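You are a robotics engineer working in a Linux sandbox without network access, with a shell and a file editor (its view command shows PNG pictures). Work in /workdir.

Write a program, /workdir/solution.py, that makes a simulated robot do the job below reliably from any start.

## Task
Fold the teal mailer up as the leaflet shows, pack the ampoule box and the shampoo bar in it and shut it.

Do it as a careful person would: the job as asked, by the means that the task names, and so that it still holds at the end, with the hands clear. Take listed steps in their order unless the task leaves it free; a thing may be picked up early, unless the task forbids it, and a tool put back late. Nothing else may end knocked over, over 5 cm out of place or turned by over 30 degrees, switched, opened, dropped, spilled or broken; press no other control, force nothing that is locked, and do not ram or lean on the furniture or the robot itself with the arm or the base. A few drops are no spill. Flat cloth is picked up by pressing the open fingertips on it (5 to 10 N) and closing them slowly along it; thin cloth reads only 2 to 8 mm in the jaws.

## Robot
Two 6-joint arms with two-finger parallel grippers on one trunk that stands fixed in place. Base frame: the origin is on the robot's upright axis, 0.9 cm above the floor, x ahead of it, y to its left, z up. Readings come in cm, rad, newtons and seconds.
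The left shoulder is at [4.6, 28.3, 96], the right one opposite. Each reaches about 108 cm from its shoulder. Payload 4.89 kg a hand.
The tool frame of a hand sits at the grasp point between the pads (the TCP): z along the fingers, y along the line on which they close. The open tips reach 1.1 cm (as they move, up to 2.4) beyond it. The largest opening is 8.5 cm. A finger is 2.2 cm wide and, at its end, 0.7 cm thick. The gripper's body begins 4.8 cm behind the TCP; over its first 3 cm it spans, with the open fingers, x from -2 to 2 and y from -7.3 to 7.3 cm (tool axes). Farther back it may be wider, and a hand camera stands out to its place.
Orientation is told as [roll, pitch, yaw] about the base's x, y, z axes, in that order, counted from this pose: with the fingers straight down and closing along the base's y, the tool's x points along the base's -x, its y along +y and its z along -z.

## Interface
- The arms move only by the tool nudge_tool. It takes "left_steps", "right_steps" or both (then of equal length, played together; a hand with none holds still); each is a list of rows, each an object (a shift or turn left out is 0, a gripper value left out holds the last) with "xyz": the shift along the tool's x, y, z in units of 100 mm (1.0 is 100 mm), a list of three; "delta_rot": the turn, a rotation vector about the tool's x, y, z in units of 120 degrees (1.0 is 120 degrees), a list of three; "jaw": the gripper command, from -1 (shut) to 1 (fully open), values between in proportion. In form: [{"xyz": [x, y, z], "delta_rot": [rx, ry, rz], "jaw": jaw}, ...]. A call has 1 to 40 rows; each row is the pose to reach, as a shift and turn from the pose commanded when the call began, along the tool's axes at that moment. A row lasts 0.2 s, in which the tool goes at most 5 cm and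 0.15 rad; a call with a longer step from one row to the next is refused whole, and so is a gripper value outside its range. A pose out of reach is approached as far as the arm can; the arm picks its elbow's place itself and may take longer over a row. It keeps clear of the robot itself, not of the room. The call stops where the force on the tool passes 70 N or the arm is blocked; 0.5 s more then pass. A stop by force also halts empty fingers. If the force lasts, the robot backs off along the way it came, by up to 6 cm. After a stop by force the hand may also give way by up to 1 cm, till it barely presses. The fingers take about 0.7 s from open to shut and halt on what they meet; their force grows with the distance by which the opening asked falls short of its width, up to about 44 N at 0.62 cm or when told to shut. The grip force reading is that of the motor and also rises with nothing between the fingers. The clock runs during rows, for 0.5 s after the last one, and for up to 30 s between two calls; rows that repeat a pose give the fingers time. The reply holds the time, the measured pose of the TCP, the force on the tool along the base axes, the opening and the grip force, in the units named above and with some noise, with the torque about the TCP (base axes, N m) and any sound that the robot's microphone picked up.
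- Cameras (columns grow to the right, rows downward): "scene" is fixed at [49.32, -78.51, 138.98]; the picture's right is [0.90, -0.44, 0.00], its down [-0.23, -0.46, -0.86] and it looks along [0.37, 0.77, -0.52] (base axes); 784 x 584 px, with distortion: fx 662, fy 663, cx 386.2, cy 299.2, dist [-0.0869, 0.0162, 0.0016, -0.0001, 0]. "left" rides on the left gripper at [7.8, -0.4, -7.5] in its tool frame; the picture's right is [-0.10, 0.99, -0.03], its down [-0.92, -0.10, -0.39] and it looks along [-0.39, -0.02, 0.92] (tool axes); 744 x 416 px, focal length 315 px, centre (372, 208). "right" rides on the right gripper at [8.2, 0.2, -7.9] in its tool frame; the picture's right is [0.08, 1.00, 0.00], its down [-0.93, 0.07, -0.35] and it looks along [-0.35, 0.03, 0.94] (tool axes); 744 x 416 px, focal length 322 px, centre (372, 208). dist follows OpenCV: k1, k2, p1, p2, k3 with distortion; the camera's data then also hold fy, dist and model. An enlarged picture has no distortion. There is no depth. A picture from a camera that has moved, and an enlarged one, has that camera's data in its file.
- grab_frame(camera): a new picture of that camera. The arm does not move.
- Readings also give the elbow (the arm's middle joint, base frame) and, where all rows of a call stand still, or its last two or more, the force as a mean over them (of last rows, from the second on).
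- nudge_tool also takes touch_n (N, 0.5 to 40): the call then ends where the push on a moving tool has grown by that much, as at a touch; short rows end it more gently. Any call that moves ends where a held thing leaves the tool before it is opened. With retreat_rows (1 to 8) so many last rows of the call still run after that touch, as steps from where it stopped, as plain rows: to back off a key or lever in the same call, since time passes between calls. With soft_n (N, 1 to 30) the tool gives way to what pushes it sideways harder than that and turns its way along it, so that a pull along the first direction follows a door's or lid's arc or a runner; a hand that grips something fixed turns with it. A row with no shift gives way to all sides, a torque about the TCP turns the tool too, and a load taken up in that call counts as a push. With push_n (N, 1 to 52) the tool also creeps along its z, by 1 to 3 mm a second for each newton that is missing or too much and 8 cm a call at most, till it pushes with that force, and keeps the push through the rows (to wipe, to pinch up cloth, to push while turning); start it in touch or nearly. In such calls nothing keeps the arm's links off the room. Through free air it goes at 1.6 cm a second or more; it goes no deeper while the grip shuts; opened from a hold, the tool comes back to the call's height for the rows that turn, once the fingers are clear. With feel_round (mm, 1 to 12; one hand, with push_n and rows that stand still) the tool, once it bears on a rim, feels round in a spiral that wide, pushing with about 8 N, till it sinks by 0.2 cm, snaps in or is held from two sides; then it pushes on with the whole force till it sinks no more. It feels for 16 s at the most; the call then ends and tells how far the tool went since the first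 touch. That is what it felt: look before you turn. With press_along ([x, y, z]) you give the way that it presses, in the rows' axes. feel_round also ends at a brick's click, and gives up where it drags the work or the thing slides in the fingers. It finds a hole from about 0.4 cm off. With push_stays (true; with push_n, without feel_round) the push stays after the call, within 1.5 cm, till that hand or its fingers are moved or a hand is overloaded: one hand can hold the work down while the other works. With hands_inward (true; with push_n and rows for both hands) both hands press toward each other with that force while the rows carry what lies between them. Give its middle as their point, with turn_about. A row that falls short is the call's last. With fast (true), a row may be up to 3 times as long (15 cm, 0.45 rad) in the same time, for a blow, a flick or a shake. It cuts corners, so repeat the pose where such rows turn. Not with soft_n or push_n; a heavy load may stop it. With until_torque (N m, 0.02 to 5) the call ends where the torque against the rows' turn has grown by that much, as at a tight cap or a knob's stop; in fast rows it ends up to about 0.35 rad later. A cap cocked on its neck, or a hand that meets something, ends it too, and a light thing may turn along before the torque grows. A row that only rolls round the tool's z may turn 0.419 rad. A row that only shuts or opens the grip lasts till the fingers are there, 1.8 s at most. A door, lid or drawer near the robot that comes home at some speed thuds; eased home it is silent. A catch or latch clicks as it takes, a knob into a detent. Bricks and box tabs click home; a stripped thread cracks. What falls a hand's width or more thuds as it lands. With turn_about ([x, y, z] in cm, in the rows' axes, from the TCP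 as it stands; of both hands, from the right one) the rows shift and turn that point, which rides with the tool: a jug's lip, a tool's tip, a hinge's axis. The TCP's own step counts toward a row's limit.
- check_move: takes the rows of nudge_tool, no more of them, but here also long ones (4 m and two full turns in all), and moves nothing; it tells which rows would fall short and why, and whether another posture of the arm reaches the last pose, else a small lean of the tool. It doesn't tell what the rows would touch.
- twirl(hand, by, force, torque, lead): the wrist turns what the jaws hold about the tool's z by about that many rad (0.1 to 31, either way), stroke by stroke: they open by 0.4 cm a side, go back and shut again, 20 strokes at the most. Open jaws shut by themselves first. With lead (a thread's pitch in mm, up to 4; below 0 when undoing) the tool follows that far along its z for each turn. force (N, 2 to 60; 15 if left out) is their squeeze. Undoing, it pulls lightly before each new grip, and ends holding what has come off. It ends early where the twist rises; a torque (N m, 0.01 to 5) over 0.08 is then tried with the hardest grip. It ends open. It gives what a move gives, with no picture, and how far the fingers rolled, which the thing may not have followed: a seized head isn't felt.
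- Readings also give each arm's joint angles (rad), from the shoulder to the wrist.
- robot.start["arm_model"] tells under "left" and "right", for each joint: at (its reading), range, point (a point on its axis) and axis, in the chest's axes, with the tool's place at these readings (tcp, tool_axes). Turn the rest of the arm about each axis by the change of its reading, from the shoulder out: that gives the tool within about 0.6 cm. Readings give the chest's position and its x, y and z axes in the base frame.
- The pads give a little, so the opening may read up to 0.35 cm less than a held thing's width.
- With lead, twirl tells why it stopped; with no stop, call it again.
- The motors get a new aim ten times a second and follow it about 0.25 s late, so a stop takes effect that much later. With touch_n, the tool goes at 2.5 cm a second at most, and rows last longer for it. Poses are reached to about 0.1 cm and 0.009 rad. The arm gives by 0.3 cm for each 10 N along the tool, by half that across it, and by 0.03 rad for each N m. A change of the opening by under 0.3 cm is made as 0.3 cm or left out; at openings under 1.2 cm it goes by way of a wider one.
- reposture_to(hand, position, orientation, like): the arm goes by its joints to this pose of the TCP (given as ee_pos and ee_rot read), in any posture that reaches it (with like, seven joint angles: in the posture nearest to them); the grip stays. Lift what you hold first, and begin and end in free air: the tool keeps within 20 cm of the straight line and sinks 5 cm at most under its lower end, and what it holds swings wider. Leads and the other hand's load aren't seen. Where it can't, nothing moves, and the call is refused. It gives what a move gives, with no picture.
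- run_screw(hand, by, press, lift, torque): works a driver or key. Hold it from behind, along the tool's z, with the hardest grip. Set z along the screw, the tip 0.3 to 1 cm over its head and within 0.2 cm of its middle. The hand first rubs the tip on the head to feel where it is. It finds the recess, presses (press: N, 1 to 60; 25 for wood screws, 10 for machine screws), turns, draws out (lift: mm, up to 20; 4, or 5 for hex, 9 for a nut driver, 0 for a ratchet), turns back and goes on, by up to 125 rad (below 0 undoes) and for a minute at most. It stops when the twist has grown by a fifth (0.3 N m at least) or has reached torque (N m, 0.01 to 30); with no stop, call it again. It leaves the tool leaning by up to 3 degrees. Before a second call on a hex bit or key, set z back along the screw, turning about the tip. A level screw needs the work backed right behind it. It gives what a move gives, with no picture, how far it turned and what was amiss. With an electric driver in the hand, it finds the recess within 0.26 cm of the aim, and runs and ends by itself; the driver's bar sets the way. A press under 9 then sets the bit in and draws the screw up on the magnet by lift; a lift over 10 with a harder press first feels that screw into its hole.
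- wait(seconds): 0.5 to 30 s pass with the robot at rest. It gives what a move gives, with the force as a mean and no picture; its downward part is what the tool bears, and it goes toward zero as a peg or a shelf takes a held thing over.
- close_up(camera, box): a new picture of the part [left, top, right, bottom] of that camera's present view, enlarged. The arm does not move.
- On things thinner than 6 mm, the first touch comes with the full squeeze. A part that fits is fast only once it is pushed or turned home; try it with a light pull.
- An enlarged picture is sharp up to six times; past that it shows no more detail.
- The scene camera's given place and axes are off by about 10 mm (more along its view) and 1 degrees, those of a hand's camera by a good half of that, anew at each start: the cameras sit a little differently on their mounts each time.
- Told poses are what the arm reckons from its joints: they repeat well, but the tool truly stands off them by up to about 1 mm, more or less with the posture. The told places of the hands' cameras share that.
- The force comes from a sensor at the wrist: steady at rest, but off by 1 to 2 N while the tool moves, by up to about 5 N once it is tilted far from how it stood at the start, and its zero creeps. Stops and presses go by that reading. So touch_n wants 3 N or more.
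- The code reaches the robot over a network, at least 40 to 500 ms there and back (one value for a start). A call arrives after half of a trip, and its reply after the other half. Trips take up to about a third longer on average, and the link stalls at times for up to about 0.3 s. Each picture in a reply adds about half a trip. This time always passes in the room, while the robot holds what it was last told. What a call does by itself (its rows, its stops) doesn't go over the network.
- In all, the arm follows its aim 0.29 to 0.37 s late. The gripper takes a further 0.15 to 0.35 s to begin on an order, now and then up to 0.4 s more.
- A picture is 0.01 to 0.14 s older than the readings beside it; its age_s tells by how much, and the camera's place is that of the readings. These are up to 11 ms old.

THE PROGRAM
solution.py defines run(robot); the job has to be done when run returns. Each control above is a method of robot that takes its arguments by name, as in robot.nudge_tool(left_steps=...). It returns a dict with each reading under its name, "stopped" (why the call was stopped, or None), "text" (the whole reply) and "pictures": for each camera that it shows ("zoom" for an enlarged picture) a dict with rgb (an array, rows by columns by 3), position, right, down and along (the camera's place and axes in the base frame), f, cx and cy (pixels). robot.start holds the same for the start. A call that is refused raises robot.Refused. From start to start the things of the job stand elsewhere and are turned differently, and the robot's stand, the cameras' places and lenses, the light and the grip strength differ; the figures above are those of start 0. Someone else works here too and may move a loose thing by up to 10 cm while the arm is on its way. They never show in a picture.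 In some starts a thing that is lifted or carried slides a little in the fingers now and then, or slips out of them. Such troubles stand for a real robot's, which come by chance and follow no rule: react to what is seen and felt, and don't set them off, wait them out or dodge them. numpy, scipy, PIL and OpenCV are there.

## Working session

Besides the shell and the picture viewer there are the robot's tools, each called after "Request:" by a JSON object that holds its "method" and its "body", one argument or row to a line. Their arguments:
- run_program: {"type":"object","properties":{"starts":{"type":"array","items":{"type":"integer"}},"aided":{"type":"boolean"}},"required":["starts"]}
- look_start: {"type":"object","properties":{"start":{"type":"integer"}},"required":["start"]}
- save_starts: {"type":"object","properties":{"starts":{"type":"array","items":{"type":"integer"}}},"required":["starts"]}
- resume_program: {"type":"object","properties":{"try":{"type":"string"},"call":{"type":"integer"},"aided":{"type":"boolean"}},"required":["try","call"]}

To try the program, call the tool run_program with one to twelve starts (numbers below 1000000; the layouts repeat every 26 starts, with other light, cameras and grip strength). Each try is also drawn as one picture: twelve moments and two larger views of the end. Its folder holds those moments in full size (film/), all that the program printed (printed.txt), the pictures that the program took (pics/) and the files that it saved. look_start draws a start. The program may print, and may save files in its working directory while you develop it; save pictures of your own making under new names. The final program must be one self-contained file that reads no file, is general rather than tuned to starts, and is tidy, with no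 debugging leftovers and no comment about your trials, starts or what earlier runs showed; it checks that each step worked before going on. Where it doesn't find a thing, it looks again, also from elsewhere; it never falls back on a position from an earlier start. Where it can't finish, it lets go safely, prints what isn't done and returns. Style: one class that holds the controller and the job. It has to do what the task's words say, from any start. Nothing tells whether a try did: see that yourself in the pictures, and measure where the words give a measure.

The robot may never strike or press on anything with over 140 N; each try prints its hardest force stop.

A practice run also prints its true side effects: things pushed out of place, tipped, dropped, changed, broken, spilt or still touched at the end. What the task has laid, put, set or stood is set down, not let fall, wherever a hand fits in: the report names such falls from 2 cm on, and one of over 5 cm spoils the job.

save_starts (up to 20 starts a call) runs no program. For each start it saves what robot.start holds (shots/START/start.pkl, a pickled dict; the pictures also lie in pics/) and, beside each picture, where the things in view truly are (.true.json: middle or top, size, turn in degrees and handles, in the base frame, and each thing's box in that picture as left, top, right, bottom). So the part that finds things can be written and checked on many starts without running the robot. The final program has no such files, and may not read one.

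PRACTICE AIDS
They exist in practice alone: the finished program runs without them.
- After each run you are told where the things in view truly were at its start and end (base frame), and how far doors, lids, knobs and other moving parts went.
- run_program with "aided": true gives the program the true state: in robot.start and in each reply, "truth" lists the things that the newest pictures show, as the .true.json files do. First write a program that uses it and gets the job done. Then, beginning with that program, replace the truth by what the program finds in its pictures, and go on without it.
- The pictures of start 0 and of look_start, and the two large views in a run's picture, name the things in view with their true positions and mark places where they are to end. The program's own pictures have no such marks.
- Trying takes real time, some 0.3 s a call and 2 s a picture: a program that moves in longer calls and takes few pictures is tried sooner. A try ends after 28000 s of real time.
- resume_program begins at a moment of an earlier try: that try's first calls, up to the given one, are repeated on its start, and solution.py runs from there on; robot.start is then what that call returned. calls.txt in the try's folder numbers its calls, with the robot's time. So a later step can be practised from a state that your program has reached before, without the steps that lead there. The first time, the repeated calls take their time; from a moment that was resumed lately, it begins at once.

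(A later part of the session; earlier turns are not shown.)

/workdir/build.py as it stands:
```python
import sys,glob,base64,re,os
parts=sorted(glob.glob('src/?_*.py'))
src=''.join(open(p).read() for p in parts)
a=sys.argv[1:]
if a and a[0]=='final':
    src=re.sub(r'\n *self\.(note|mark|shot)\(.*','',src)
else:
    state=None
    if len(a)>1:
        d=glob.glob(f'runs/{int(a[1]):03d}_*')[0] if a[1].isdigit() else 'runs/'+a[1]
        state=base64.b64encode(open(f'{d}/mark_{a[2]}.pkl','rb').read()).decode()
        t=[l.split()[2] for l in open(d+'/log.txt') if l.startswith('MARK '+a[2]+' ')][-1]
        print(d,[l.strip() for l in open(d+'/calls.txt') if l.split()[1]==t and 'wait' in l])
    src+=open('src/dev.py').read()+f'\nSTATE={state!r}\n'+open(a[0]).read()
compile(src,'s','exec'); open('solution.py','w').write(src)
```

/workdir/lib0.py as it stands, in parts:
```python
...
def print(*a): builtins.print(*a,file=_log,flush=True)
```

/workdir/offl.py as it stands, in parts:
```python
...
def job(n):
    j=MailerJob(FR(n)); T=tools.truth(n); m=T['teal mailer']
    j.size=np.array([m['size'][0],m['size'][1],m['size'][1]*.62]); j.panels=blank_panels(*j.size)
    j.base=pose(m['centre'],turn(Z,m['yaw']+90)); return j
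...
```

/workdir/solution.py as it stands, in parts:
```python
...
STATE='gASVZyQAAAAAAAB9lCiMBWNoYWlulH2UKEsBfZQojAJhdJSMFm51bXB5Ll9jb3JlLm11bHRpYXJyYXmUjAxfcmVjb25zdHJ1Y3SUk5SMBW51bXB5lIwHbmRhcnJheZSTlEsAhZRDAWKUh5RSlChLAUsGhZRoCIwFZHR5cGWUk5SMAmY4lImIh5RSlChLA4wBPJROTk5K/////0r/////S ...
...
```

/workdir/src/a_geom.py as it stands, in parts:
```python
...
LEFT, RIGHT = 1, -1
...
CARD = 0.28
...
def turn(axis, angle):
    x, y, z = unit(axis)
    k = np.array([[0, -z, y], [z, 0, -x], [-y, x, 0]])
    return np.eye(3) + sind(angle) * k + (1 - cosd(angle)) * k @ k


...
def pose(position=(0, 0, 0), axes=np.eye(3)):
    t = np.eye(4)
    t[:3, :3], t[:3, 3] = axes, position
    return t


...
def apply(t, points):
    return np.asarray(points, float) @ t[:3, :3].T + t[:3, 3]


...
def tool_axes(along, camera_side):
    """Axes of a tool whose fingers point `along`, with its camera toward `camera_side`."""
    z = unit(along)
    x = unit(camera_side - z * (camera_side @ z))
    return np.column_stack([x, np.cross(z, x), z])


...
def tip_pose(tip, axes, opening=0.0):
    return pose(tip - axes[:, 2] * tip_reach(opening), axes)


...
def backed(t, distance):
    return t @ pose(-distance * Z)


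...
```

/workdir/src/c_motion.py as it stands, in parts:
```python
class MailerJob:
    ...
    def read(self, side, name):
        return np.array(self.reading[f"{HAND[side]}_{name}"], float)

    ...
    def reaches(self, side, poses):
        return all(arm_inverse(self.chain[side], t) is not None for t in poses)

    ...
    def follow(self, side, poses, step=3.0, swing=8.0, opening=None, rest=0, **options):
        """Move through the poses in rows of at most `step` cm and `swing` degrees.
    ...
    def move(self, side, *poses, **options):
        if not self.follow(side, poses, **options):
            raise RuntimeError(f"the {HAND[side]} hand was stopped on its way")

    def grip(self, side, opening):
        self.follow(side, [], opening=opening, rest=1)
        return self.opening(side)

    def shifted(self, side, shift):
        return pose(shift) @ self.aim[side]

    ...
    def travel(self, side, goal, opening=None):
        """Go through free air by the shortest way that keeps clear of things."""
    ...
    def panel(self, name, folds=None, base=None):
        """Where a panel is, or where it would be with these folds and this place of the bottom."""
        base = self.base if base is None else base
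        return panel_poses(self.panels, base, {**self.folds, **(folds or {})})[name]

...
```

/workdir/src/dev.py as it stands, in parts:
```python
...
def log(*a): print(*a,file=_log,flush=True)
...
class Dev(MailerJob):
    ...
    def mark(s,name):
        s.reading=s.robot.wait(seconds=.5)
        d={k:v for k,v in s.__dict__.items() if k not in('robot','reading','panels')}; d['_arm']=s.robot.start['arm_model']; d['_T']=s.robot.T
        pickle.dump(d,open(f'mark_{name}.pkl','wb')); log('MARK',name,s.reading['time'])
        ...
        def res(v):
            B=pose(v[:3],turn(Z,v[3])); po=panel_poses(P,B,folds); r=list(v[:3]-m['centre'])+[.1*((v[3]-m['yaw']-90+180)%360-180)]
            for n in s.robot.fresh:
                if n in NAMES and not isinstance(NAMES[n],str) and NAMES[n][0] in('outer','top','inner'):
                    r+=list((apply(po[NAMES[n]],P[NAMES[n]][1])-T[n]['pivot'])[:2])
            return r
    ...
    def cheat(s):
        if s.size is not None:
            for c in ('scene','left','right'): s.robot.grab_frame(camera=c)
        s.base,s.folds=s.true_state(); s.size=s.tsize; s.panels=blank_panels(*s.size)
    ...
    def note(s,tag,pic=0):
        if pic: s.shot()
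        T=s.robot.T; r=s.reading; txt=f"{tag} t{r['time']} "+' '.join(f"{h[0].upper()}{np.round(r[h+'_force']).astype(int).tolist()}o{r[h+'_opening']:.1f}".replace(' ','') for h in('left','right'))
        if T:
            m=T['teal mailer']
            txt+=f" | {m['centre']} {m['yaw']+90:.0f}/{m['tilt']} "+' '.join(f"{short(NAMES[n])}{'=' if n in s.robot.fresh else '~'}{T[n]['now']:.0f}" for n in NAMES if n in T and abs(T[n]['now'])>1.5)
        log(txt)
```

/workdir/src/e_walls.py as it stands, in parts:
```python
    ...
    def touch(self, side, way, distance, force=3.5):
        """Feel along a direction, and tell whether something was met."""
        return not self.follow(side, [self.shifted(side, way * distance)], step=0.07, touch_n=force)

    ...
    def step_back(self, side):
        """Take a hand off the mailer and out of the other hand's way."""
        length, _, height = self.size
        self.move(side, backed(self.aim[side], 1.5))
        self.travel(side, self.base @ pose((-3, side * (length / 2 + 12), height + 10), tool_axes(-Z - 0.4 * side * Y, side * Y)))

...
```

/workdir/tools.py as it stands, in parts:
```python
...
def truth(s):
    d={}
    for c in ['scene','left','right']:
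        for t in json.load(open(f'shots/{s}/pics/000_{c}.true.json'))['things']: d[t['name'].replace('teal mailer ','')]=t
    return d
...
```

Request:
{"method": "resume_program", "body": {
  "try": "037_start4",
  "call": 275,
  "aided": true
}}

```text
start 4: the program ran to its end; ended at 711 s after 85 calls; force stops 0; side effects: order box lid is still touched; order box flap is still touched; order box right side is still touched; order box right roll is still touched; picture: runs/038_start4/film.png
truly, at the start (base frame, cm): teal mailer middle [74.2, 13.7, 78.0], turned -92.0 degrees; ampoule box middle [93.2, -12.1, 79.6], turned -48.0 degrees; teal mailer inside top [74.6, 13.6, 78.1], turned -92.0 degrees; shampoo bar middle [78.0, -14.4, 79.6], turned -22.0 degrees; teal mailer left front ear middle [66.1, 25.2, 78.0], turned to -0.0 degrees (shut 90.0, open 0.0); teal mailer left wall top middle [74.9, 29.8, 78.0], turned to 0.0 degrees (shut 90.0, open 0.0); teal mailer left inner wall middle [75.1, 33.4, 78.0], turned to 0.0 degrees (shut 90.0, open 0.0); teal mailer left outer wall middle [74.7, 26.1, 78.0], turned to -0.0 degrees (shut 90.0, open 0.0); teal mailer front wall middle [65.5, 14.0, 78.0], turned to 0.0 degrees (shut 90.0, open 0.0); teal mailer left back ear middle [83.3, 24.5, 78.0], turned to 0.0 degrees (shut 90.0, open 0.0); teal mailer back wall middle [82.9, 13.3, 78.0], turned to -0.0 degrees (shut 90.0, open 0.0); teal mailer left lid wing middle [91.9, 23.3, 78.0], turned to 0.0 degrees (shut 90.0, open 0.0); teal mailer right front ear middle [65.1, 2.8, 78.0], turned to -0.0 degrees (shut 90.0, open 0.0); teal mailer right outer wall middle [73.7, 1.2, 78.0], turned to -0.0 degrees (shut 90.0, open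 0.0); teal mailer lid middle [91.5, 12.9, 78.0], turned to -0.0 degrees (shut 90.0, open 0.0); teal mailer right back ear middle [82.3, 2.1, 78.0], turned to 0.0 degrees (shut 90.0, open 0.0)
truly, at the end (base frame, cm): teal mailer middle [70.3, 16.1, 78.0], turned -81.0 degrees; ampoule box middle [93.2, -12.1, 79.6], turned -48.0 degrees; shampoo bar middle [78.0, -14.4, 79.6], turned -22.0 degrees; teal mailer right wall top middle [71.7, 7.4, 84.6], turned to 93.1 degrees (shut 90.0, open 0.0); teal mailer right lid wing middle [71.1, 8.1, 84.8], turned to 89.2 degrees (shut 90.0, open 0.0); teal mailer tuck flap middle [65.8, 15.4, 86.5], turned to 106.8 degrees (shut 90.0, open 0.0); teal mailer lid middle [70.9, 16.2, 87.0], turned to 61.9 degrees (shut 90.0, open 0.0); teal mailer right outer wall middle [71.7, 7.1, 81.3], turned to 89.8 degrees (shut 90.0, open 0.0); teal mailer left lid wing middle [68.7, 23.9, 84.8], turned to 91.0 degrees (shut 90.0, open 0.0); teal mailer left wall top middle [69.0, 24.8, 84.6], turned to 93.3 degrees (shut 90.0, open 0.0); teal mailer front wall middle [65.0, 15.3, 81.3], turned to 89.7 degrees (shut 90.0, open 0.0); teal mailer left front ear middle [66.0, 24.4, 81.2], turned to 89.5 degrees (shut 90.0, open 0.0); teal mailer left inner wall middle [69.1, 24.5, 81.3], turned to 86.1 degrees (shut 90.0, open 0.0); teal mailer left outer wall middle [68.9, 25.2, 81.3], turned to 89.6 degrees (shut 90.0, open 0.0); teal mailer back wall middle [75.6, 16.9, 81.3], turned to 91.1 degrees (shut 90.0, open 0.0); kit board middle [87.0, -16.7, 78.2], turned -65.0 degrees
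truly, parts that move: teal mailer left front ear turns from 90 (shut) to 0 (open) degrees: -0 at the start, -0 to 94.1 on the way, 89.5 at the end; teal mailer left wall top turns from 90 (shut) to 0 (open) degrees: 0 at the start, 0 to 97.4 on the way, 93.3 at the end; teal mailer left inner wall turns from 90 (shut) to 0 (open) degrees: 0 at the start, 0 to 109.6 on the way, 86.1 at the end; teal mailer left outer wall turns from 90 (shut) to 0 (open) degrees: -0 at the start, -0 to 90.6 on the way, 89.6 at the end; teal mailer front wall turns from 90 (shut) to 0 (open) degrees: 0 at the start, 0 to 89.7 on the way, 89.7 at the end; teal mailer left back ear turns from 90 (shut) to 0 (open) degrees: 0 at the start, 0 to 92.2 on the way, 89.5 at the end; teal mailer back wall turns from 90 (shut) to 0 (open) degrees: -0 at the start, -0 to 91.2 on the way, 91.1 at the end; teal mailer left lid wing turns from 90 (shut) to 0 (open) degrees: 0 at the start, -3.3 to 157 on the way, 91 at the end
```

```bash
cd /workdir && ./lg | sed 's/ front.[0-9]* back.[0-9]*//; s/ [LR][fb]e.[0-9]*//g; s/ [LR][oti][=~][0-9]*//g'; ./zm 4 400 12
```

```text
runs/038_start4
[18.2 10.8  6.7]
wing 40 t590.6 L[-4,2,35]o4.2 R[2,0,1]o0.0 | [69.8, 15.9, 78.1] 9/1 lid=6 Lw=-3 Rw=26
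wing 90 t593.1 L[-3,3,34]o4.3 R[2,-1,0]o0.0 | [69.8, 15.9, 78.3] 9/2 lid=4 Rw=83
wing 130 t595.2 L[-3,2,34]o4.2 R[1,0,1]o0.0 | [69.8, 15.9, 78.2] 9/2 Rw=128
wing 168 t597.2 L[-2,2,33]o4.2 R[0,0,0]o0.0 | [69.9, 15.9, 78.3] 9/2 lid=-3 Rw=154
waited t602.8 L[-2,3,33]o4.2 R[1,0,0]o0.0 | [70.0, 16.0, 78.3] 9/2 lid=-3 Rw=153
rwing t606.4 L[-2,2,34]o4.2 R[1,1,0]o0.0 | [70.0, 15.9, 78.1] 9/1 Rw=89
  NOTE 608.0 ['stopped in row 1 (left hand): the held thing left the tool; the commanded pose is now the measured one']
wing 40 t632.8 L[3,3,0]o0.0 R[-3,-4,34]o4.3 | [70.0, 16.0, 78.2] 9/1 lid=7 Lw=20 Rw=89
wing 90 t635.1 L[1,4,0]o0.0 R[-3,-5,34]o4.3 | [70.0, 16.1, 78.2] 9/2 lid=4 Lw=83 Rw=89
wing 130 t637.1 L[-1,4,1]o0.0 R[-3,-2,34]o4.2 | [70.1, 16.1, 78.1] 9/1 Lw=131 Rw=89
wing 168 t639.1 L[-1,4,2]o0.0 R[-2,-2,34]o4.3 | [70.1, 16.1, 78.2] 9/1 lid=-4 Lw=157 Rw=89
waited t644.6 L[-1,4,1]o0.0 R[-2,-2,34]o4.2 | [70.2, 16.1, 78.1] 9/1 lid=-4 Lw=155 Rw=89
lwing t648.3 L[1,2,0]o0.0 R[-2,-1,33]o4.2 | [70.2, 16.1, 78.0] 9/0 Lw=91 Rw=89
MARK wings 649.8
flap (-30, 62) t664.5 L[-3,3,6]o0.3 R[-2,-1,34]o4.3 | [70.3, 16.1, 78.0] 9/0 lid=-21 flap=57 Lw=91 Rw=89
flap (-60, 125) t667.3 L[-1,7,7]o0.3 R[-2,0,34]o4.3 | [70.3, 16.1, 78.0] 9/0 lid=-56 flap=123 Lw=91 Rw=89
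flap (-31, 72) t675.5 L[-2,3,1]o0.3 R[-2,0,34]o4.3 | [70.3, 16.1, 78.0] 9/0 lid=-32 flap=72 Lw=91 Rw=89
flap t678.2 L[-1,2,2]o3.0 R[-2,-1,34]o4.3 | [70.3, 16.1, 78.0] 9/0 lid=-32 flap=71 Lw=91 Rw=89
MARK flap 679.8
wedge [-42.  60.   1. -12.] t685.9 L[1,0,0]o8.5 R[-2,-1,35]o4.3 | [70.3, 16.1, 78.0] 9/0 lid=-32 flap=71 Lw=91 Rw=89
wedge [-21.  60.   1. -12.] t687.8 L[1,1,0]o8.5 R[-2,-1,35]o4.3 | [70.3, 16.1, 78.0] 9/0 lid=-20 flap=71 Lw=91 Rw=89
wedge [  0.  60.   2. -12.] t689.5 L[2,0,-1]o8.5 R[-2,-1,34]o4.3 | [70.3, 16.1, 78.0] 9/0 lid=-2 flap=71 Lw=91 Rw=89
wedge [ 22.  52.   2. -12.] t691.4 L[2,1,0]o8.5 R[-2,-1,34]o4.3 | [70.3, 16.1, 78.0] 9/0 lid=19 flap=71 Lw=91 Rw=89
wedge [ 44.  45.   2. -12.] t692.8 L[3,1,0]o5.8 R[-2,-1,34]o4.3 | [70.3, 16.1, 78.0] 9/0 lid=41 flap=71 Lw=91 Rw=89
wedge [ 44.  48.   2. -12.] t694.8 L[1,1,2]o5.0 R[-2,-1,34]o4.3 | [70.3, 16.1, 78.0] 9/0 lid=41 flap=71 Lw=91 Rw=89
wedge [ 45.  52.   2. -12.] t696.7 L[3,1,0]o4.6 R[-2,-1,34]o4.3 | [70.3, 16.1, 78.0] 9/0 lid=42 flap=71 Lw=91 Rw=89
wedge [45. 66.  2. -8.] t698.0 L[1,0,2]o4.5 R[-2,-1,34]o4.3 | [70.3, 16.1, 78.0] 9/0 lid=42 flap=71 Lw=91 Rw=89
wedge [45. 80.  3. -5.] t699.1 L[0,0,2]o4.5 R[-2,-1,34]o4.3 | [70.3, 16.1, 78.0] 9/0 lid=41 flap=82 Lw=91 Rw=89
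wedge [46. 92.  3. -2.] t700.4 L[0,1,3]o4.5 R[-2,-1,34]o4.3 | [70.3, 16.1, 78.0] 9/0 lid=42 flap=92 Lw=91 Rw=89
wedge [ 46. 105.   4.   2.] t701.6 L[-1,2,2]o4.6 R[-2,-1,34]o4.3 | [70.3, 16.1, 78.0] 9/0 lid=44 flap=103 Lw=91 Rw=89
wedge [ 47. 112.   4.   5.] t702.9 L[-2,1,4]o4.3 R[-2,-1,34]o4.3 | [70.3, 16.1, 78.0] 9/0 lid=45 flap=111 Lw=91 Rw=89
wedge [ 48. 120.   4.   8.] t704.7 L[-2,0,4]o4.1 R[-2,-1,34]o4.3 | [70.3, 16.1, 78.0] 9/0 lid=47 flap=118 Lw=91 Rw=89
wedge [ 54. 118.   4.  12.] t706.0 L[-1,3,4]o4.2 R[-2,-1,34]o4.3 | [70.3, 16.1, 78.0] 9/0 lid=50 flap=117 Lw=91 Rw=89
wedge [ 60. 116.   4.  15.] t707.2 L[-2,3,6]o4.2 R[-2,-1,34]o4.3 | [70.3, 16.1, 78.0] 9/0 lid=55 flap=116 Lw=91 Rw=89
wedge [ 63. 110.   4.  16.] t708.5 L[-2,3,4]o4.6 R[-2,-1,34]o4.3 | [70.3, 16.1, 78.0] 9/0 lid=58 flap=110 Lw=91 Rw=89
wedge [ 66. 105.   4.  16.] t709.6 L[0,0,4]o4.6 R[-2,-1,34]o4.3 | [70.3, 16.1, 78.0] 9/0 lid=62 flap=107 Lw=91 Rw=89
tucked t709.6 L[0,0,4]o4.6 R[-2,-1,34]o4.3 | [70.3, 16.1, 78.0] 9/0 lid=62 flap=107 Lw=91 Rw=89
MARK tucked 711.2
```

View /workdir/view/m.png

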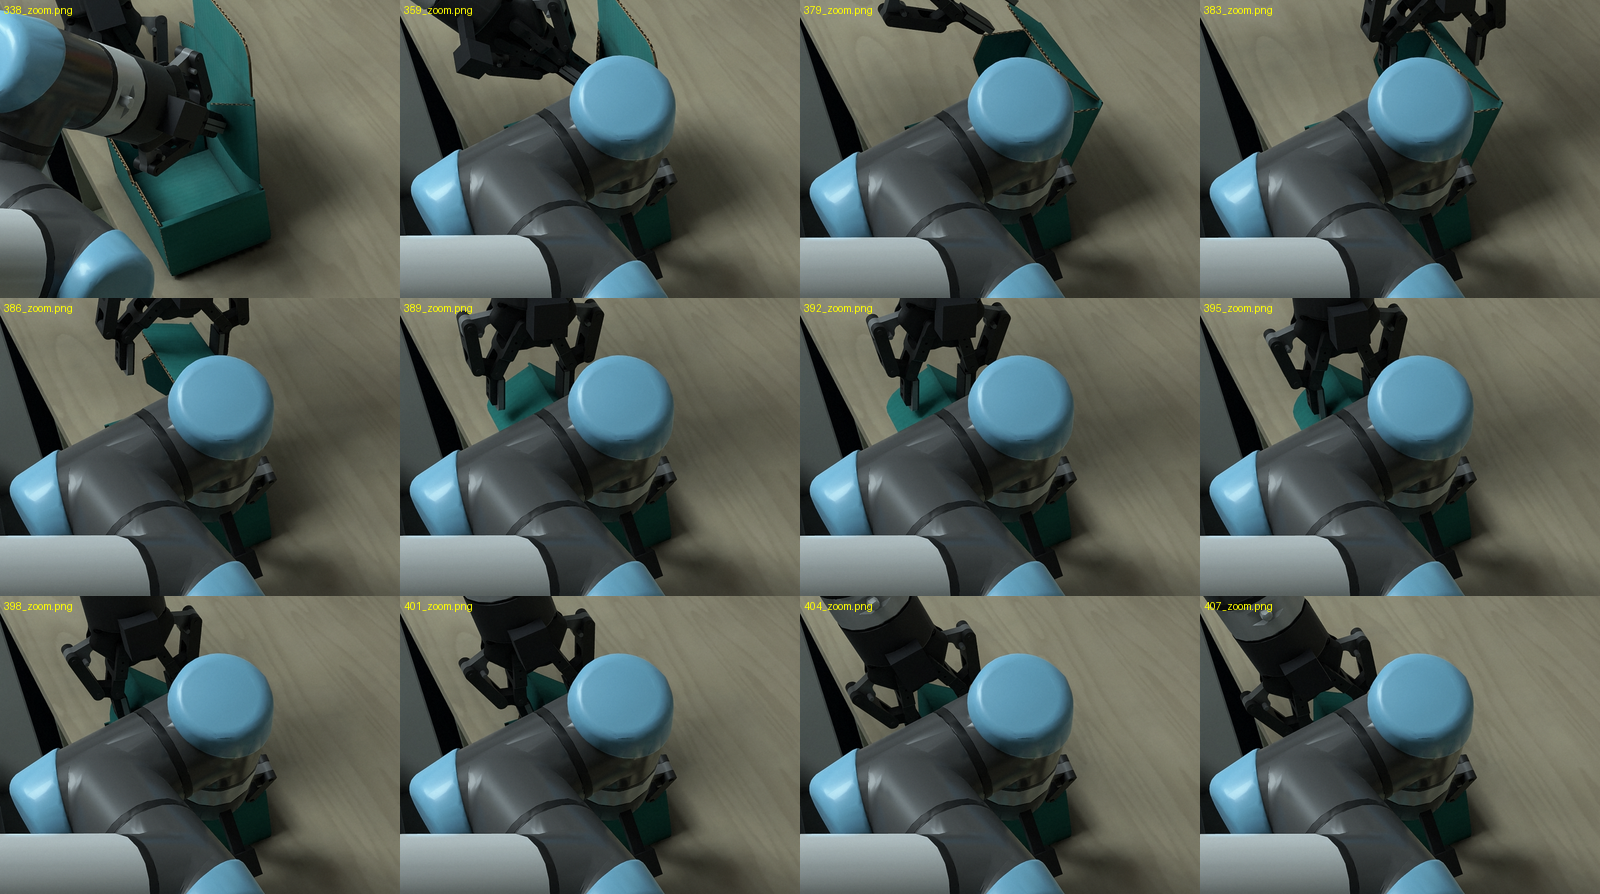

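```bash
cd /workdir
cat >> src/g_lid.py <<'E'

    def press_lid(self, side):
        _, width, height = self.size
        spot = np.array([1.5 * width + height - 0.35 - 3.8, side * 2.5, -CARD / 2])
        for lid, tilt, opening in ((68, 12, 5.3), (70, 8, 6.0), (74, 4, 6.5), (80, 0, 6.5), (87, 0, 6.5)):
            across = turn(Y, -tilt) @ -X
            tip = apply(self.panel("lid", {"lid": lid}, np.eye(4)), spot) + across * opening / 2
            self.move(side, self.base @ tip_pose(tip, tool_axes(np.cross(across, Y), side * Y), opening), opening=opening, step=0.4, rest=1)
            self.note("press %d" % lid)
        self.follow(side, [], rest=25, push_n=14)
        self.note("pressed")
        self.move(side, backed(self.aim[side], 5), step=0.5)
E
cat > x7.py <<'E'
def run(robot):
    j=Dev(robot,STATE); Dev.locate=Dev.cheat; j.cheat()
    j.press_lid(LEFT); j.cheat(); j.note('up'); j.step_back(RIGHT); j.step_back(LEFT)
    j.reading=j.robot.wait(seconds=10); j.cheat(); j.note('end',1)
E
python build.py x7.py 38 tucked
```

```text
runs/038_start4 ['360 711.2 s wait']
```

Request:
{"method": "resume_program", "body": {
  "try": "038_start4",
  "call": 360,
  "aided": true
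}}

```text
start 4: the program ran to its end; ended at 748 s after 23 calls; force stops 0; side effects: none; picture: runs/039_start4/film.png
truly, at the start (base frame, cm): teal mailer middle [74.2, 13.7, 78.0], turned -92.0 degrees; ampoule box middle [93.2, -12.1, 79.6], turned -48.0 degrees; teal mailer inside top [74.6, 13.6, 78.1], turned -92.0 degrees; shampoo bar middle [78.0, -14.4, 79.6], turned -22.0 degrees; teal mailer left front ear middle [66.1, 25.2, 78.0], turned to -0.0 degrees (shut 90.0, open 0.0); teal mailer left wall top middle [74.9, 29.8, 78.0], turned to 0.0 degrees (shut 90.0, open 0.0); teal mailer left inner wall middle [75.1, 33.4, 78.0], turned to 0.0 degrees (shut 90.0, open 0.0); teal mailer left outer wall middle [74.7, 26.1, 78.0], turned to -0.0 degrees (shut 90.0, open 0.0); teal mailer front wall middle [65.5, 14.0, 78.0], turned to 0.0 degrees (shut 90.0, open 0.0); teal mailer left back ear middle [83.3, 24.5, 78.0], turned to 0.0 degrees (shut 90.0, open 0.0); teal mailer back wall middle [82.9, 13.3, 78.0], turned to -0.0 degrees (shut 90.0, open 0.0); teal mailer left lid wing middle [91.9, 23.3, 78.0], turned to 0.0 degrees (shut 90.0, open 0.0); teal mailer right front ear middle [65.1, 2.8, 78.0], turned to -0.0 degrees (shut 90.0, open 0.0); teal mailer right outer wall middle [73.7, 1.2, 78.0], turned to -0.0 degrees (shut 90.0, open 0.0); teal mailer lid middle [91.5, 12.9, 78.0], turned to -0.0 degrees (shut 90.0, open 0.0); teal mailer right back ear middle [82.3, 2.1, 78.0], turned to 0.0 degrees (shut 90.0, open 0.0)
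truly, at the end (base frame, cm): ampoule box middle [93.2, -12.1, 79.6], turned -48.0 degrees; shampoo bar middle [78.0, -14.4, 79.6], turned -22.0 degrees; teal mailer right wall top middle [71.7, 7.3, 84.6], turned to 93.1 degrees (shut 90.0, open 0.0); teal mailer left wall top middle [69.0, 24.8, 84.6], turned to 93.3 degrees (shut 90.0, open 0.0); teal mailer right outer wall middle [71.7, 7.0, 81.3], turned to 89.6 degrees (shut 90.0, open 0.0); teal mailer left outer wall middle [68.9, 25.1, 81.3], turned to 89.6 degrees (shut 90.0, open 0.0); teal mailer right lid wing middle [71.7, 8.1, 82.0], turned to 89.2 degrees (shut 90.0, open 0.0); teal mailer right inner wall middle [71.6, 7.7, 81.3], turned to 86.3 degrees (shut 90.0, open 0.0); teal mailer left lid wing middle [69.3, 24.0, 82.0], turned to 91.0 degrees (shut 90.0, open 0.0); teal mailer left inner wall middle [69.0, 24.4, 81.3], turned to 86.1 degrees (shut 90.0, open 0.0); teal mailer lid middle [70.4, 16.1, 84.4], turned to 91.3 degrees (shut 90.0, open 0.0); teal mailer front wall middle [65.0, 15.2, 81.3], turned to 89.3 degrees (shut 90.0, open 0.0); teal mailer tuck flap middle [65.3, 15.3, 81.2], turned to 88.3 degrees (shut 90.0, open 0.0); kit board middle [87.0, -16.7, 78.2], turned -65.0 degrees; teal mailer back wall middle [75.6, 16.9, 81.3], turned to 91.1 degrees (shut 90.0, open 0.0); rubber stamp middle [99.9, -33.1, 81.7], turned -26.0 degrees
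truly, parts that move: teal mailer left front ear turns from 90 (shut) to 0 (open) degrees: -0 at the start, -0 to 89.5 on the way, 89.5 at the end; teal mailer left wall top turns from 90 (shut) to 0 (open) degrees: 0 at the start, 0 to 93.4 on the way, 93.3 at the end; teal mailer left inner wall turns from 90 (shut) to 0 (open) degrees: 0 at the start, 0 to 86.1 on the way, 86.1 at the end; teal mailer left outer wall turns from 90 (shut) to 0 (open) degrees: -0 at the start, -0 to 90.4 on the way, 89.6 at the end; teal mailer front wall turns from 90 (shut) to 0 (open) degrees: 0 at the start, 0 to 89.7 on the way, 89.3 at the end; teal mailer left back ear turns from 90 (shut) to 0 (open) degrees: 0 at the start, 0 to 90 on the way, 89.5 at the end; teal mailer back wall turns from 90 (shut) to 0 (open) degrees: -0 at the start, -0 to 91.2 on the way, 91.1 at the end; teal mailer left lid wing turns from 90 (shut) to 0 (open) degrees: 0 at the start, -3.3 to 157 on the way, 91 at the end
```

```bash
cd /workdir && ./lg | sed 's/ [LR][fb]e.[0-9]*//g; s/ [LR][oti][=~][0-9]*//g'; ./zm 1 700 1
```

```text
runs/039_start4
press 68 t713.0 L[4,1,2]o5.4 R[-2,-1,34]o4.3 | [70.3, 16.1, 78.0] 9/0 front=90 back=91 lid=65 flap=106 Lw=91 Rw=89
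press 70 t714.8 L[0,2,2]o6.1 R[-2,-1,34]o4.3 | [70.3, 16.1, 78.0] 9/0 front=90 back=91 lid=68 flap=105 Lw=91 Rw=89
press 74 t716.2 L[3,1,2]o6.5 R[-2,-1,34]o4.3 | [70.3, 16.1, 78.0] 9/0 front=90 back=91 lid=72 flap=103 Lw=91 Rw=89
press 80 t717.5 L[2,1,2]o6.5 R[-2,0,34]o4.3 | [70.3, 16.1, 78.0] 9/0 front=90 back=91 lid=78 flap=100 Lw=91 Rw=89
press 87 t719.1 L[0,2,2]o6.5 R[-2,-1,34]o4.3 | [70.3, 16.1, 78.0] 9/0 front=89 back=91 lid=85 flap=94 Lw=91 Rw=89
pressed t724.9 L[5,2,14]o6.8 R[-2,0,34]o4.3 | [70.3, 16.1, 78.0] 9/0 front=89 back=91 lid=91 flap=88 Lw=91 Rw=89
up t727.6 L[1,0,0]o6.5 R[-2,-1,34]o4.3 | [70.3, 16.1, 78.0] 9/0 front=89 back~91 lid=91 flap=88 Lw=91 Rw=89
  NOTE 729.2 ['stopped in row 1 (right hand): the held thing left the tool; the commanded pose is now the measured one']
end t747.1 L[1,0,0]o6.5 R[0,0,0]o4.0 | [70.3, 16.1, 78.0] 9/0 front=89 back=91 lid=91 flap=88 Lw=91 Rw=89
```

View /workdir/view/m.png

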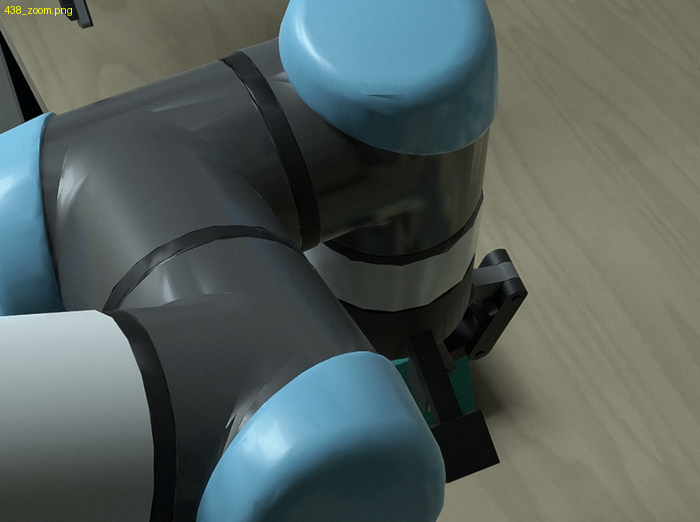

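```bash
cd /workdir && python - <<'E'
from offl import *
for n in range(26):
    j=job(n); T=tools.truth(n); out=[]
    for name in ('ampoule box','shampoo bar'):
        t=T[name]; c=np.array(t['centre']); R=turn(Z,t['yaw']); res={}
        for s in (-1,1):
            best=None
            for b in (0,10,-10,20,-20):
                for a in (0,10,-10,20,-20,30,-30,40,-40,50,-50):
                    for cam in (1,-1):
                        ax=R@turn(X,b)@turn(Y,a)@tool_axes(-Z,cam*X); g=tip_pose(c,ax,4.5)
                        if best is None and j.reaches(s,[g,pose(4*Z)@g]): best=(a,b)
            res[s]=best
        out.append((name[0],c[:2].round().tolist(),t['yaw'],t['tilt'],t['size'],res[-1],res[1]))
    print(n,T['teal mailer']['size'][:2],*out)
E
```

```text
0 [19.4, 10.6] ('a', [87.0, -25.0], 159.0, 0, [10.9, 4.1, 1.9], (0, 0), (40, 0)) ('s', [72.0, -17.0], -117.0, 0, [8.4, 4.6, 2.1], (0, 0), (0, 0))
1 [18.3, 11.8] ('a', [78.0, -30.0], -57.0, 0, [10.4, 4.0, 2.1], (0, 0), (-30, 0)) ('s', [66.0, -36.0], 93.0, 0, [8.2, 4.5, 2.1], (0, 0), (20, 0))
2 [20.2, 10.7] ('a', [97.0, 1.0], -171.0, 7, [10.6, 4.0, 1.9], (30, 0), (30, 0)) ('s', [86.0, -8.0], 66.0, 0, [7.9, 4.3, 2.4], (0, 0), (0, -10))
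3 [17.7, 11.9] ('a', [84.0, -16.0], -163.0, 0, [10.3, 3.9, 1.9], (0, 0), (30, 0)) ('s', [71.0, -16.0], -123.0, 0, [8.0, 4.3, 2.2], (0, 0), (0, 0))
4 [18.2, 10.8] ('a', [93.0, -12.0], -48.0, 0, [11.3, 4.3, 2.0], (-10, 0), (-30, 0)) ('s', [78.0, -14.0], -22.0, 0, [8.7, 4.7, 2.1], (0, 0), (-10, 0))
5 [19.2, 11.6] ('a', [92.0, 1.0], 176.0, 7, [11.3, 4.3, 2.1], (20, 0), (20, 0)) ('s', [71.0, 2.0], -153.0, 0, [9.1, 4.9, 2.3], (0, 0), (0, 0))
6 [17.3, 11.3] ('a', [86.0, -23.0], -19.0, 0, [10.2, 3.9, 2.1], (0, 0), (-40, 0)) ('s', [72.0, -24.0], -31.0, 0, [8.9, 4.8, 2.1], (0, 0), (-10, 0))
7 [19.3, 11.1] ('a', [97.0, 6.0], -110.0, 0, [11.0, 4.2, 1.8], (40, 0), (0, 20)) ('s', [85.0, 2.0], 42.0, 0, [8.7, 4.7, 2.0], (0, 0), (0, 0))
8 [18.1, 10.7] ('a', [84.0, -22.0], 27.0, 7, [11.3, 4.3, 2.1], (0, 0), (-20, -20)) ('s', [66.0, -22.0], -167.0, 0, [8.3, 4.5, 2.0], (0, 0), (0, 0))
9 [17.1, 10.9] ('a', [88.0, -25.0], -103.0, 0, [10.5, 4.0, 2.1], (0, 0), None) ('s', [81.0, -14.0], 146.0, 0, [9.1, 4.9, 2.1], (0, 0), (10, 0))
10 [20.4, 10.7] ('a', [96.0, 12.0], -130.0, 0, [11.4, 4.3, 2.0], (40, 0), (30, 0)) ('s', [86.0, 0.0], 9.0, 0, [8.0, 4.3, 2.2], (0, 0), (0, 0))
11 [19.5, 10.4] ('a', [88.0, -35.0], -61.0, 6, [10.2, 3.9, 1.9], (0, 0), None) ('s', [78.0, -38.0], -38.0, 0, [8.0, 4.3, 2.3], (0, 0), (-50, 0))
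12 [19.4, 11.0] ('a', [90.0, -1.0], 17.0, 0, [11.8, 4.5, 1.9], (-10, 0), (-10, 0)) ('s', [76.0, 1.0], -85.0, 0, [8.3, 4.5, 2.3], (0, 0), (0, 0))
13 [17.4, 11.7] ('a', [90.0, -18.0], 27.0, 0, [10.6, 4.0, 2.1], (0, 0), None) ('s', [73.0, -10.0], 159.0, 0, [8.8, 4.8, 2.3], (0, 0), (0, 0))
14 [17.6, 10.6] ('a', [85.0, -14.0], -134.0, 7, [11.7, 4.5, 2.0], (0, 0), (0, 20)) ('s', [66.0, -17.0], -2.0, 0, [8.6, 4.7, 2.2], (0, 0), (0, 0))
15 [20.1, 11.9] ('a', [88.0, -22.0], -57.0, 0, [11.4, 4.4, 2.1], (0, 0), (-40, 0)) ('s', [74.0, -12.0], 168.0, 0, [8.9, 4.8, 2.0], (0, 0), (0, 0))
16 [19.6, 11.8] ('a', [83.0, -45.0], 160.0, 0, [11.6, 4.4, 2.1], (0, 0), None) ('s', [70.0, -34.0], -175.0, 0, [8.2, 4.4, 2.0], (0, 0), (40, 0))
17 [20.3, 10.7] ('a', [93.0, -13.0], 32.0, 0, [10.7, 4.1, 1.9], (-10, 0), (-30, -20)) ('s', [78.0, -16.0], 76.0, 0, [8.0, 4.4, 2.3], (0, 0), (10, 0))
18 [19.4, 11.3] ('a', [98.0, -14.0], -21.0, 6, [11.8, 4.5, 1.9], (-20, 0), (-50, 0)) ('s', [86.0, 1.0], 69.0, 7, [8.9, 4.8, 2.2], (-10, 0), (0, 0))
19 [18.8, 10.9] ('a', [85.0, -26.0], 26.0, 0, [11.5, 4.4, 2.1], (0, 0), None) ('s', [66.0, -34.0], 92.0, 7, [7.9, 4.3, 2.2], (0, 0), (20, 0))
20 [19.8, 10.4] ('a', [90.0, -3.0], 75.0, 0, [10.9, 4.1, 2.1], (-10, 0), (0, -10)) ('s', [74.0, -8.0], 56.0, 0, [8.2, 4.4, 2.1], (0, 0), (0, 0))
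21 [18.9, 11.0] ('a', [86.0, -22.0], 158.0, 0, [10.5, 4.0, 2.2], (0, 0), (30, 0)) ('s', [76.0, -16.0], 173.0, 0, [8.1, 4.4, 2.1], (0, 0), (0, 0))
22 [18.7, 11.9] ('a', [90.0, 4.0], 13.0, 0, [10.7, 4.1, 1.9], (-20, 0), (-10, 0)) ('s', [72.0, 7.0], 32.0, 0, [9.0, 4.9, 2.1], (0, 0), (0, 0))
23 [19.1, 11.7] ('a', [86.0, 5.0], -147.0, 0, [11.9, 4.5, 1.9], (10, 0), (0, 0)) ('s', [74.0, -8.0], 109.0, 0, [8.9, 4.8, 2.1], (0, 0), (0, 0))
24 [18.6, 11.3] ('a', [85.0, -17.0], 127.0, 0, [11.0, 4.2, 2.0], (0, 0), (20, 0)) ('s', [69.0, -7.0], 71.0, 6, [9.2, 5.0, 2.4], (0, 0), (0, 0))
25 [19.8, 11.7] ('a', [94.0, 13.0], -73.0, 0, [10.9, 4.2, 2.1], None, (-10, 0)) ('s', [82.0, 4.0], 148.0, 0, [8.2, 4.4, 2.3], (0, 0), (0, 0))
```

```bash
cd /workdir && cat > x8.py <<'E'
def run(robot):
    j=Dev(robot,STATE); Dev.locate=Dev.cheat; j.cheat(); L,W,H=j.size
    j.step_back(LEFT); j.step_back(RIGHT); s=RIGHT
    for name,tilt in (('ampoule box',-10),('shampoo bar',0)):
        t=j.robot.T[name]; l,w,h=t['size']; R=turn(Z,t['yaw']); c=np.array(t['centre'])
        hold=tip_pose((h/2-1.15)*Z,turn(Y,tilt)@tool_axes(-Z,-X),w); g=pose(c,R)@hold
        def nt(x):
            t=j.robot.T[name]; log(x,j.reading['time'],j.read(s,'force'),j.read(s,'opening'),j.read(s,'grasp_force'),apply(np.linalg.inv(j.base),t['centre']).round(2),t['yaw'],t['tilt'],j.robot.T['teal mailer']['centre'],j.robot.T['teal mailer']['tilt'])
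        j.travel(s,pose(4*Z)@g,opening=w+2); j.move(s,g,step=1); nt('at')
        for o in np.arange(w+.3,w-1,-.32):
            j.grip(s,o); nt('grip %.2f'%o)
            if j.read(s,'grasp_force')>10: break
        j.loaded=s; j.move(s,pose(6*Z)@g); j.reading=j.robot.wait(seconds=1); nt('lifted')
        p=j.base@pose((0,0,h/2+CARD/2),turn(Z,90))@hold
        j.travel(s,pose(9*Z)@p); nt('above'); j.robot.grab_frame(camera='right'); j.move(s,pose(3*Z)@p); nt('in')
        log(j.touch(s,-Z,3.2,3)); nt('touch'); j.robot.grab_frame(camera='left'); j.robot.grab_frame(camera='right'); j.mark(name[0]+'down')
        j.loaded=None; j.grip(s,w+.4); nt('open'); j.move(s,j.shifted(s,9*Z),step=1); nt('out')
    j.step_back(RIGHT); j.cheat(); j.mark('packed')
E
python build.py x8.py 38 flap
```

```text
runs/038_start4 ['329 679.8 s wait']
```

Request:
{"method": "resume_program", "body": {
  "try": "038_start4",
  "call": 329,
  "aided": true
}}

```text
start 4: the program ran to its end; ended at 769 s after 50 calls; force stops 0; side effects: none; picture: runs/040_start4/film.png
truly, at the start (base frame, cm): teal mailer middle [74.2, 13.7, 78.0], turned -92.0 degrees; ampoule box middle [93.2, -12.1, 79.6], turned -48.0 degrees; teal mailer inside top [74.6, 13.6, 78.1], turned -92.0 degrees; shampoo bar middle [78.0, -14.4, 79.6], turned -22.0 degrees; teal mailer left front ear middle [66.1, 25.2, 78.0], turned to -0.0 degrees (shut 90.0, open 0.0); teal mailer left wall top middle [74.9, 29.8, 78.0], turned to 0.0 degrees (shut 90.0, open 0.0); teal mailer left inner wall middle [75.1, 33.4, 78.0], turned to 0.0 degrees (shut 90.0, open 0.0); teal mailer left outer wall middle [74.7, 26.1, 78.0], turned to -0.0 degrees (shut 90.0, open 0.0); teal mailer front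 wall middle [65.5, 14.0, 78.0], turned to 0.0 degrees (shut 90.0, open 0.0); teal mailer left back ear middle [83.3, 24.5, 78.0], turned to 0.0 degrees (shut 90.0, open 0.0); teal mailer back wall middle [82.9, 13.3, 78.0], turned to -0.0 degrees (shut 90.0, open 0.0); teal mailer left lid wing middle [91.9, 23.3, 78.0], turned to 0.0 degrees (shut 90.0, open 0.0); teal mailer right front ear middle [65.1, 2.8, 78.0], turned to -0.0 degrees (shut 90.0, open 0.0); teal mailer right outer wall middle [73.7, 1.2, 78.0], turned to -0.0 degrees (shut 90.0, open 0.0); teal mailer lid middle [91.5, 12.9, 78.0], turned to -0.0 degrees (shut 90.0, open 0.0); teal mailer right back ear middle [82.3, 2.1, 78.0], turned to 0.0 degrees (shut 90.0, open 0.0)
truly, at the end (base frame, cm): teal mailer middle [70.7, 16.1, 78.0], turned -80.0 degrees; shampoo bar middle [70.3, 16.1, 81.2], turned 99.0 degrees; teal mailer left wall top middle [69.1, 24.8, 84.6], turned to 93.3 degrees (shut 90.0, open 0.0); teal mailer right wall top middle [72.2, 7.5, 84.6], turned to 93.1 degrees (shut 90.0, open 0.0); teal mailer left lid wing middle [75.2, 25.0, 90.4], turned to 90.8 degrees (shut 90.0, open 0.0); teal mailer right lid wing middle [77.9, 9.3, 90.4], turned to 89.1 degrees (shut 90.0, open 0.0); teal mailer left outer wall middle [69.1, 25.2, 81.3], turned to 89.6 degrees (shut 90.0, open 0.0); teal mailer left front ear middle [66.1, 24.3, 81.2], turned to 89.5 degrees (shut 90.0, open 0.0); teal mailer right front ear middle [69.2, 6.9, 81.2], turned to 89.5 degrees (shut 90.0, open 0.0); teal mailer right outer wall middle [72.3, 7.1, 81.3], turned to 89.6 degrees (shut 90.0, open 0.0); teal mailer left inner wall middle [69.2, 24.5, 81.3], turned to 86.1 degrees (shut 90.0,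 open 0.0); teal mailer right inner wall middle [72.1, 7.8, 81.3], turned to 86.3 degrees (shut 90.0, open 0.0); teal mailer tuck flap middle [79.4, 17.7, 95.9], turned to 70.3 degrees (shut 90.0, open 0.0); teal mailer lid middle [78.6, 17.5, 89.2], turned to -31.0 degrees (shut 90.0, open 0.0); teal mailer front wall middle [65.3, 15.2, 81.3], turned to 89.6 degrees (shut 90.0, open 0.0); kit board middle [87.0, -16.7, 78.2], turned -65.0 degrees
truly, parts that move: teal mailer left front ear turns from 90 (shut) to 0 (open) degrees: -0 at the start, -0 to 89.5 on the way, 89.5 at the end; teal mailer left wall top turns from 90 (shut) to 0 (open) degrees: 0 at the start, 0 to 93.4 on the way, 93.3 at the end; teal mailer left inner wall turns from 90 (shut) to 0 (open) degrees: 0 at the start, 0 to 86.1 on the way, 86.1 at the end; teal mailer left outer wall turns from 90 (shut) to 0 (open) degrees: -0 at the start, -0 to 90.4 on the way, 89.6 at the end; teal mailer front wall turns from 90 (shut) to 0 (open) degrees: 0 at the start, 0 to 89.7 on the way, 89.6 at the end; teal mailer left back ear turns from 90 (shut) to 0 (open) degrees: 0 at the start, 0 to 90 on the way, 89.5 at the end; teal mailer back wall turns from 90 (shut) to 0 (open) degrees: -0 at the start, -0 to 91.1 on the way, 90.1 at the end; teal mailer left lid wing turns from 90 (shut) to 0 (open) degrees: 0 at the start, -3.3 to 157 on the way, 90.8 at the end
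```

```bash
cd /workdir && ./lg; ./hm 3 560 9
```

```text
runs/040_start4
  NOTE 686.1 ['stopped in row 3 (right hand): the held thing left the tool; the commanded pose is now the measured one']
at 697.1 [-0.2  0.8  0.3] 6.37 0.1 [ 18.3  -31.37   1.6 ] -48.0 0 [70.5, 16.1, 78.0] 0
grip 4.60 698.5 [0.  0.7 0.4] 4.64 0.1 [ 18.3  -31.37   1.6 ] -48.0 0 [70.5, 16.1, 78.0] 0
grip 4.28 700.1 [-0.1  0.7  0.2] 4.32 1.0 [ 18.3  -31.37   1.6 ] -48.0 0 [70.5, 16.1, 78.0] 0
grip 3.96 701.5 [0.3 0.2 0.7] 4.29 8.8 [ 18.3  -31.37   1.6 ] -48.0 0 [70.5, 16.1, 78.0] 0
grip 3.64 703.7 [-0.4  0.6  0.8] 4.24 15.3 [ 18.3  -31.37   1.6 ] -48.0 0 [70.5, 16.1, 78.0] 0
lifted 706.5 [ 0.3  1.1 -0.9] 4.24 14.8 [ 18.4  -31.38   7.6 ] -48.0 0 [70.5, 16.1, 78.0] 0
above 714.5 [ 0.   0.8 -0.3] 4.24 15.3 [-0.09  0.12  9.9 ] 99.0 0 [70.7, 16.2, 78.0] 0
in 715.7 [-0.4  0.3 -0.4] 4.24 15.1 [0.01 0.11 3.9 ] 99.0 0 [70.7, 16.2, 78.0] 0
True
touch 721.7 [0.5 1.4 1.2] 4.24 14.8 [-0.1   0.02  2.4 ] 99.0 0 [70.7, 16.2, 78.0] 0
MARK adown 723.0
open 724.4 [-0.3  0.8  0.4] 4.67 0.1 [-0.09  0.12  1.1 ] 98.0 0 [70.7, 16.1, 78.0] 0
out 727.0 [-0.6  0.9  0. ] 4.67 0.2 [-0.09  0.12  1.1 ] 98.0 0 [70.7, 16.1, 78.0] 0
at 737.4 [0.  0.9 0.5] 6.67 0.0 [  2.93 -31.31   1.6 ] -22.0 0 [70.7, 16.1, 78.0] 0
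grip 5.00 738.8 [-0.1  0.3  0.9] 5.0 0.2 [  2.93 -31.31   1.6 ] -22.0 0 [70.7, 16.1, 78.0] 0
grip 4.68 740.5 [-0.2  0.3  1. ] 4.72 1.3 [  3.05 -31.23   1.6 ] -22.0 0 [70.7, 16.1, 78.0] 0
grip 4.36 741.8 [-0.2  0.7  1.9] 4.67 10.3 [  3.05 -31.23   1.6 ] -22.0 0 [70.7, 16.1, 78.0] 0
lifted 744.6 [-0.2  0.9 -0.9] 4.67 10.6 [  3.05 -31.23   7.6 ] -22.0 0 [70.7, 16.1, 78.0] 0
above 751.3 [-0.1  0.7 -0.2] 4.67 10.6 [-0.00e+00  1.00e-02  1.02e+01] 99.0 1 [70.7, 16.1, 78.0] 0
in 752.6 [-0.2  1.1  0. ] 4.67 10.1 [ 0.1  -0.01  4.2 ] 99.0 1 [70.7, 16.1, 78.0] 0
True
touch 756.9 [-0.5  1.2  0.7] 4.67 9.9 [-0.    0.01  3.2 ] 99.0 0 [70.7, 16.1, 78.0] 0
MARK sdown 758.2
open 760.1 [-0.3  0.8  1.5] 5.16 0.0 [-0.    0.01  3.2 ] 99.0 0 [70.7, 16.1, 78.0] 0
out 762.7 [-0.2  0.5  0.2] 5.16 0.0 [-0.    0.01  3.2 ] 99.0 0 [70.7, 16.1, 78.0] 0
MARK packed 768.6
```

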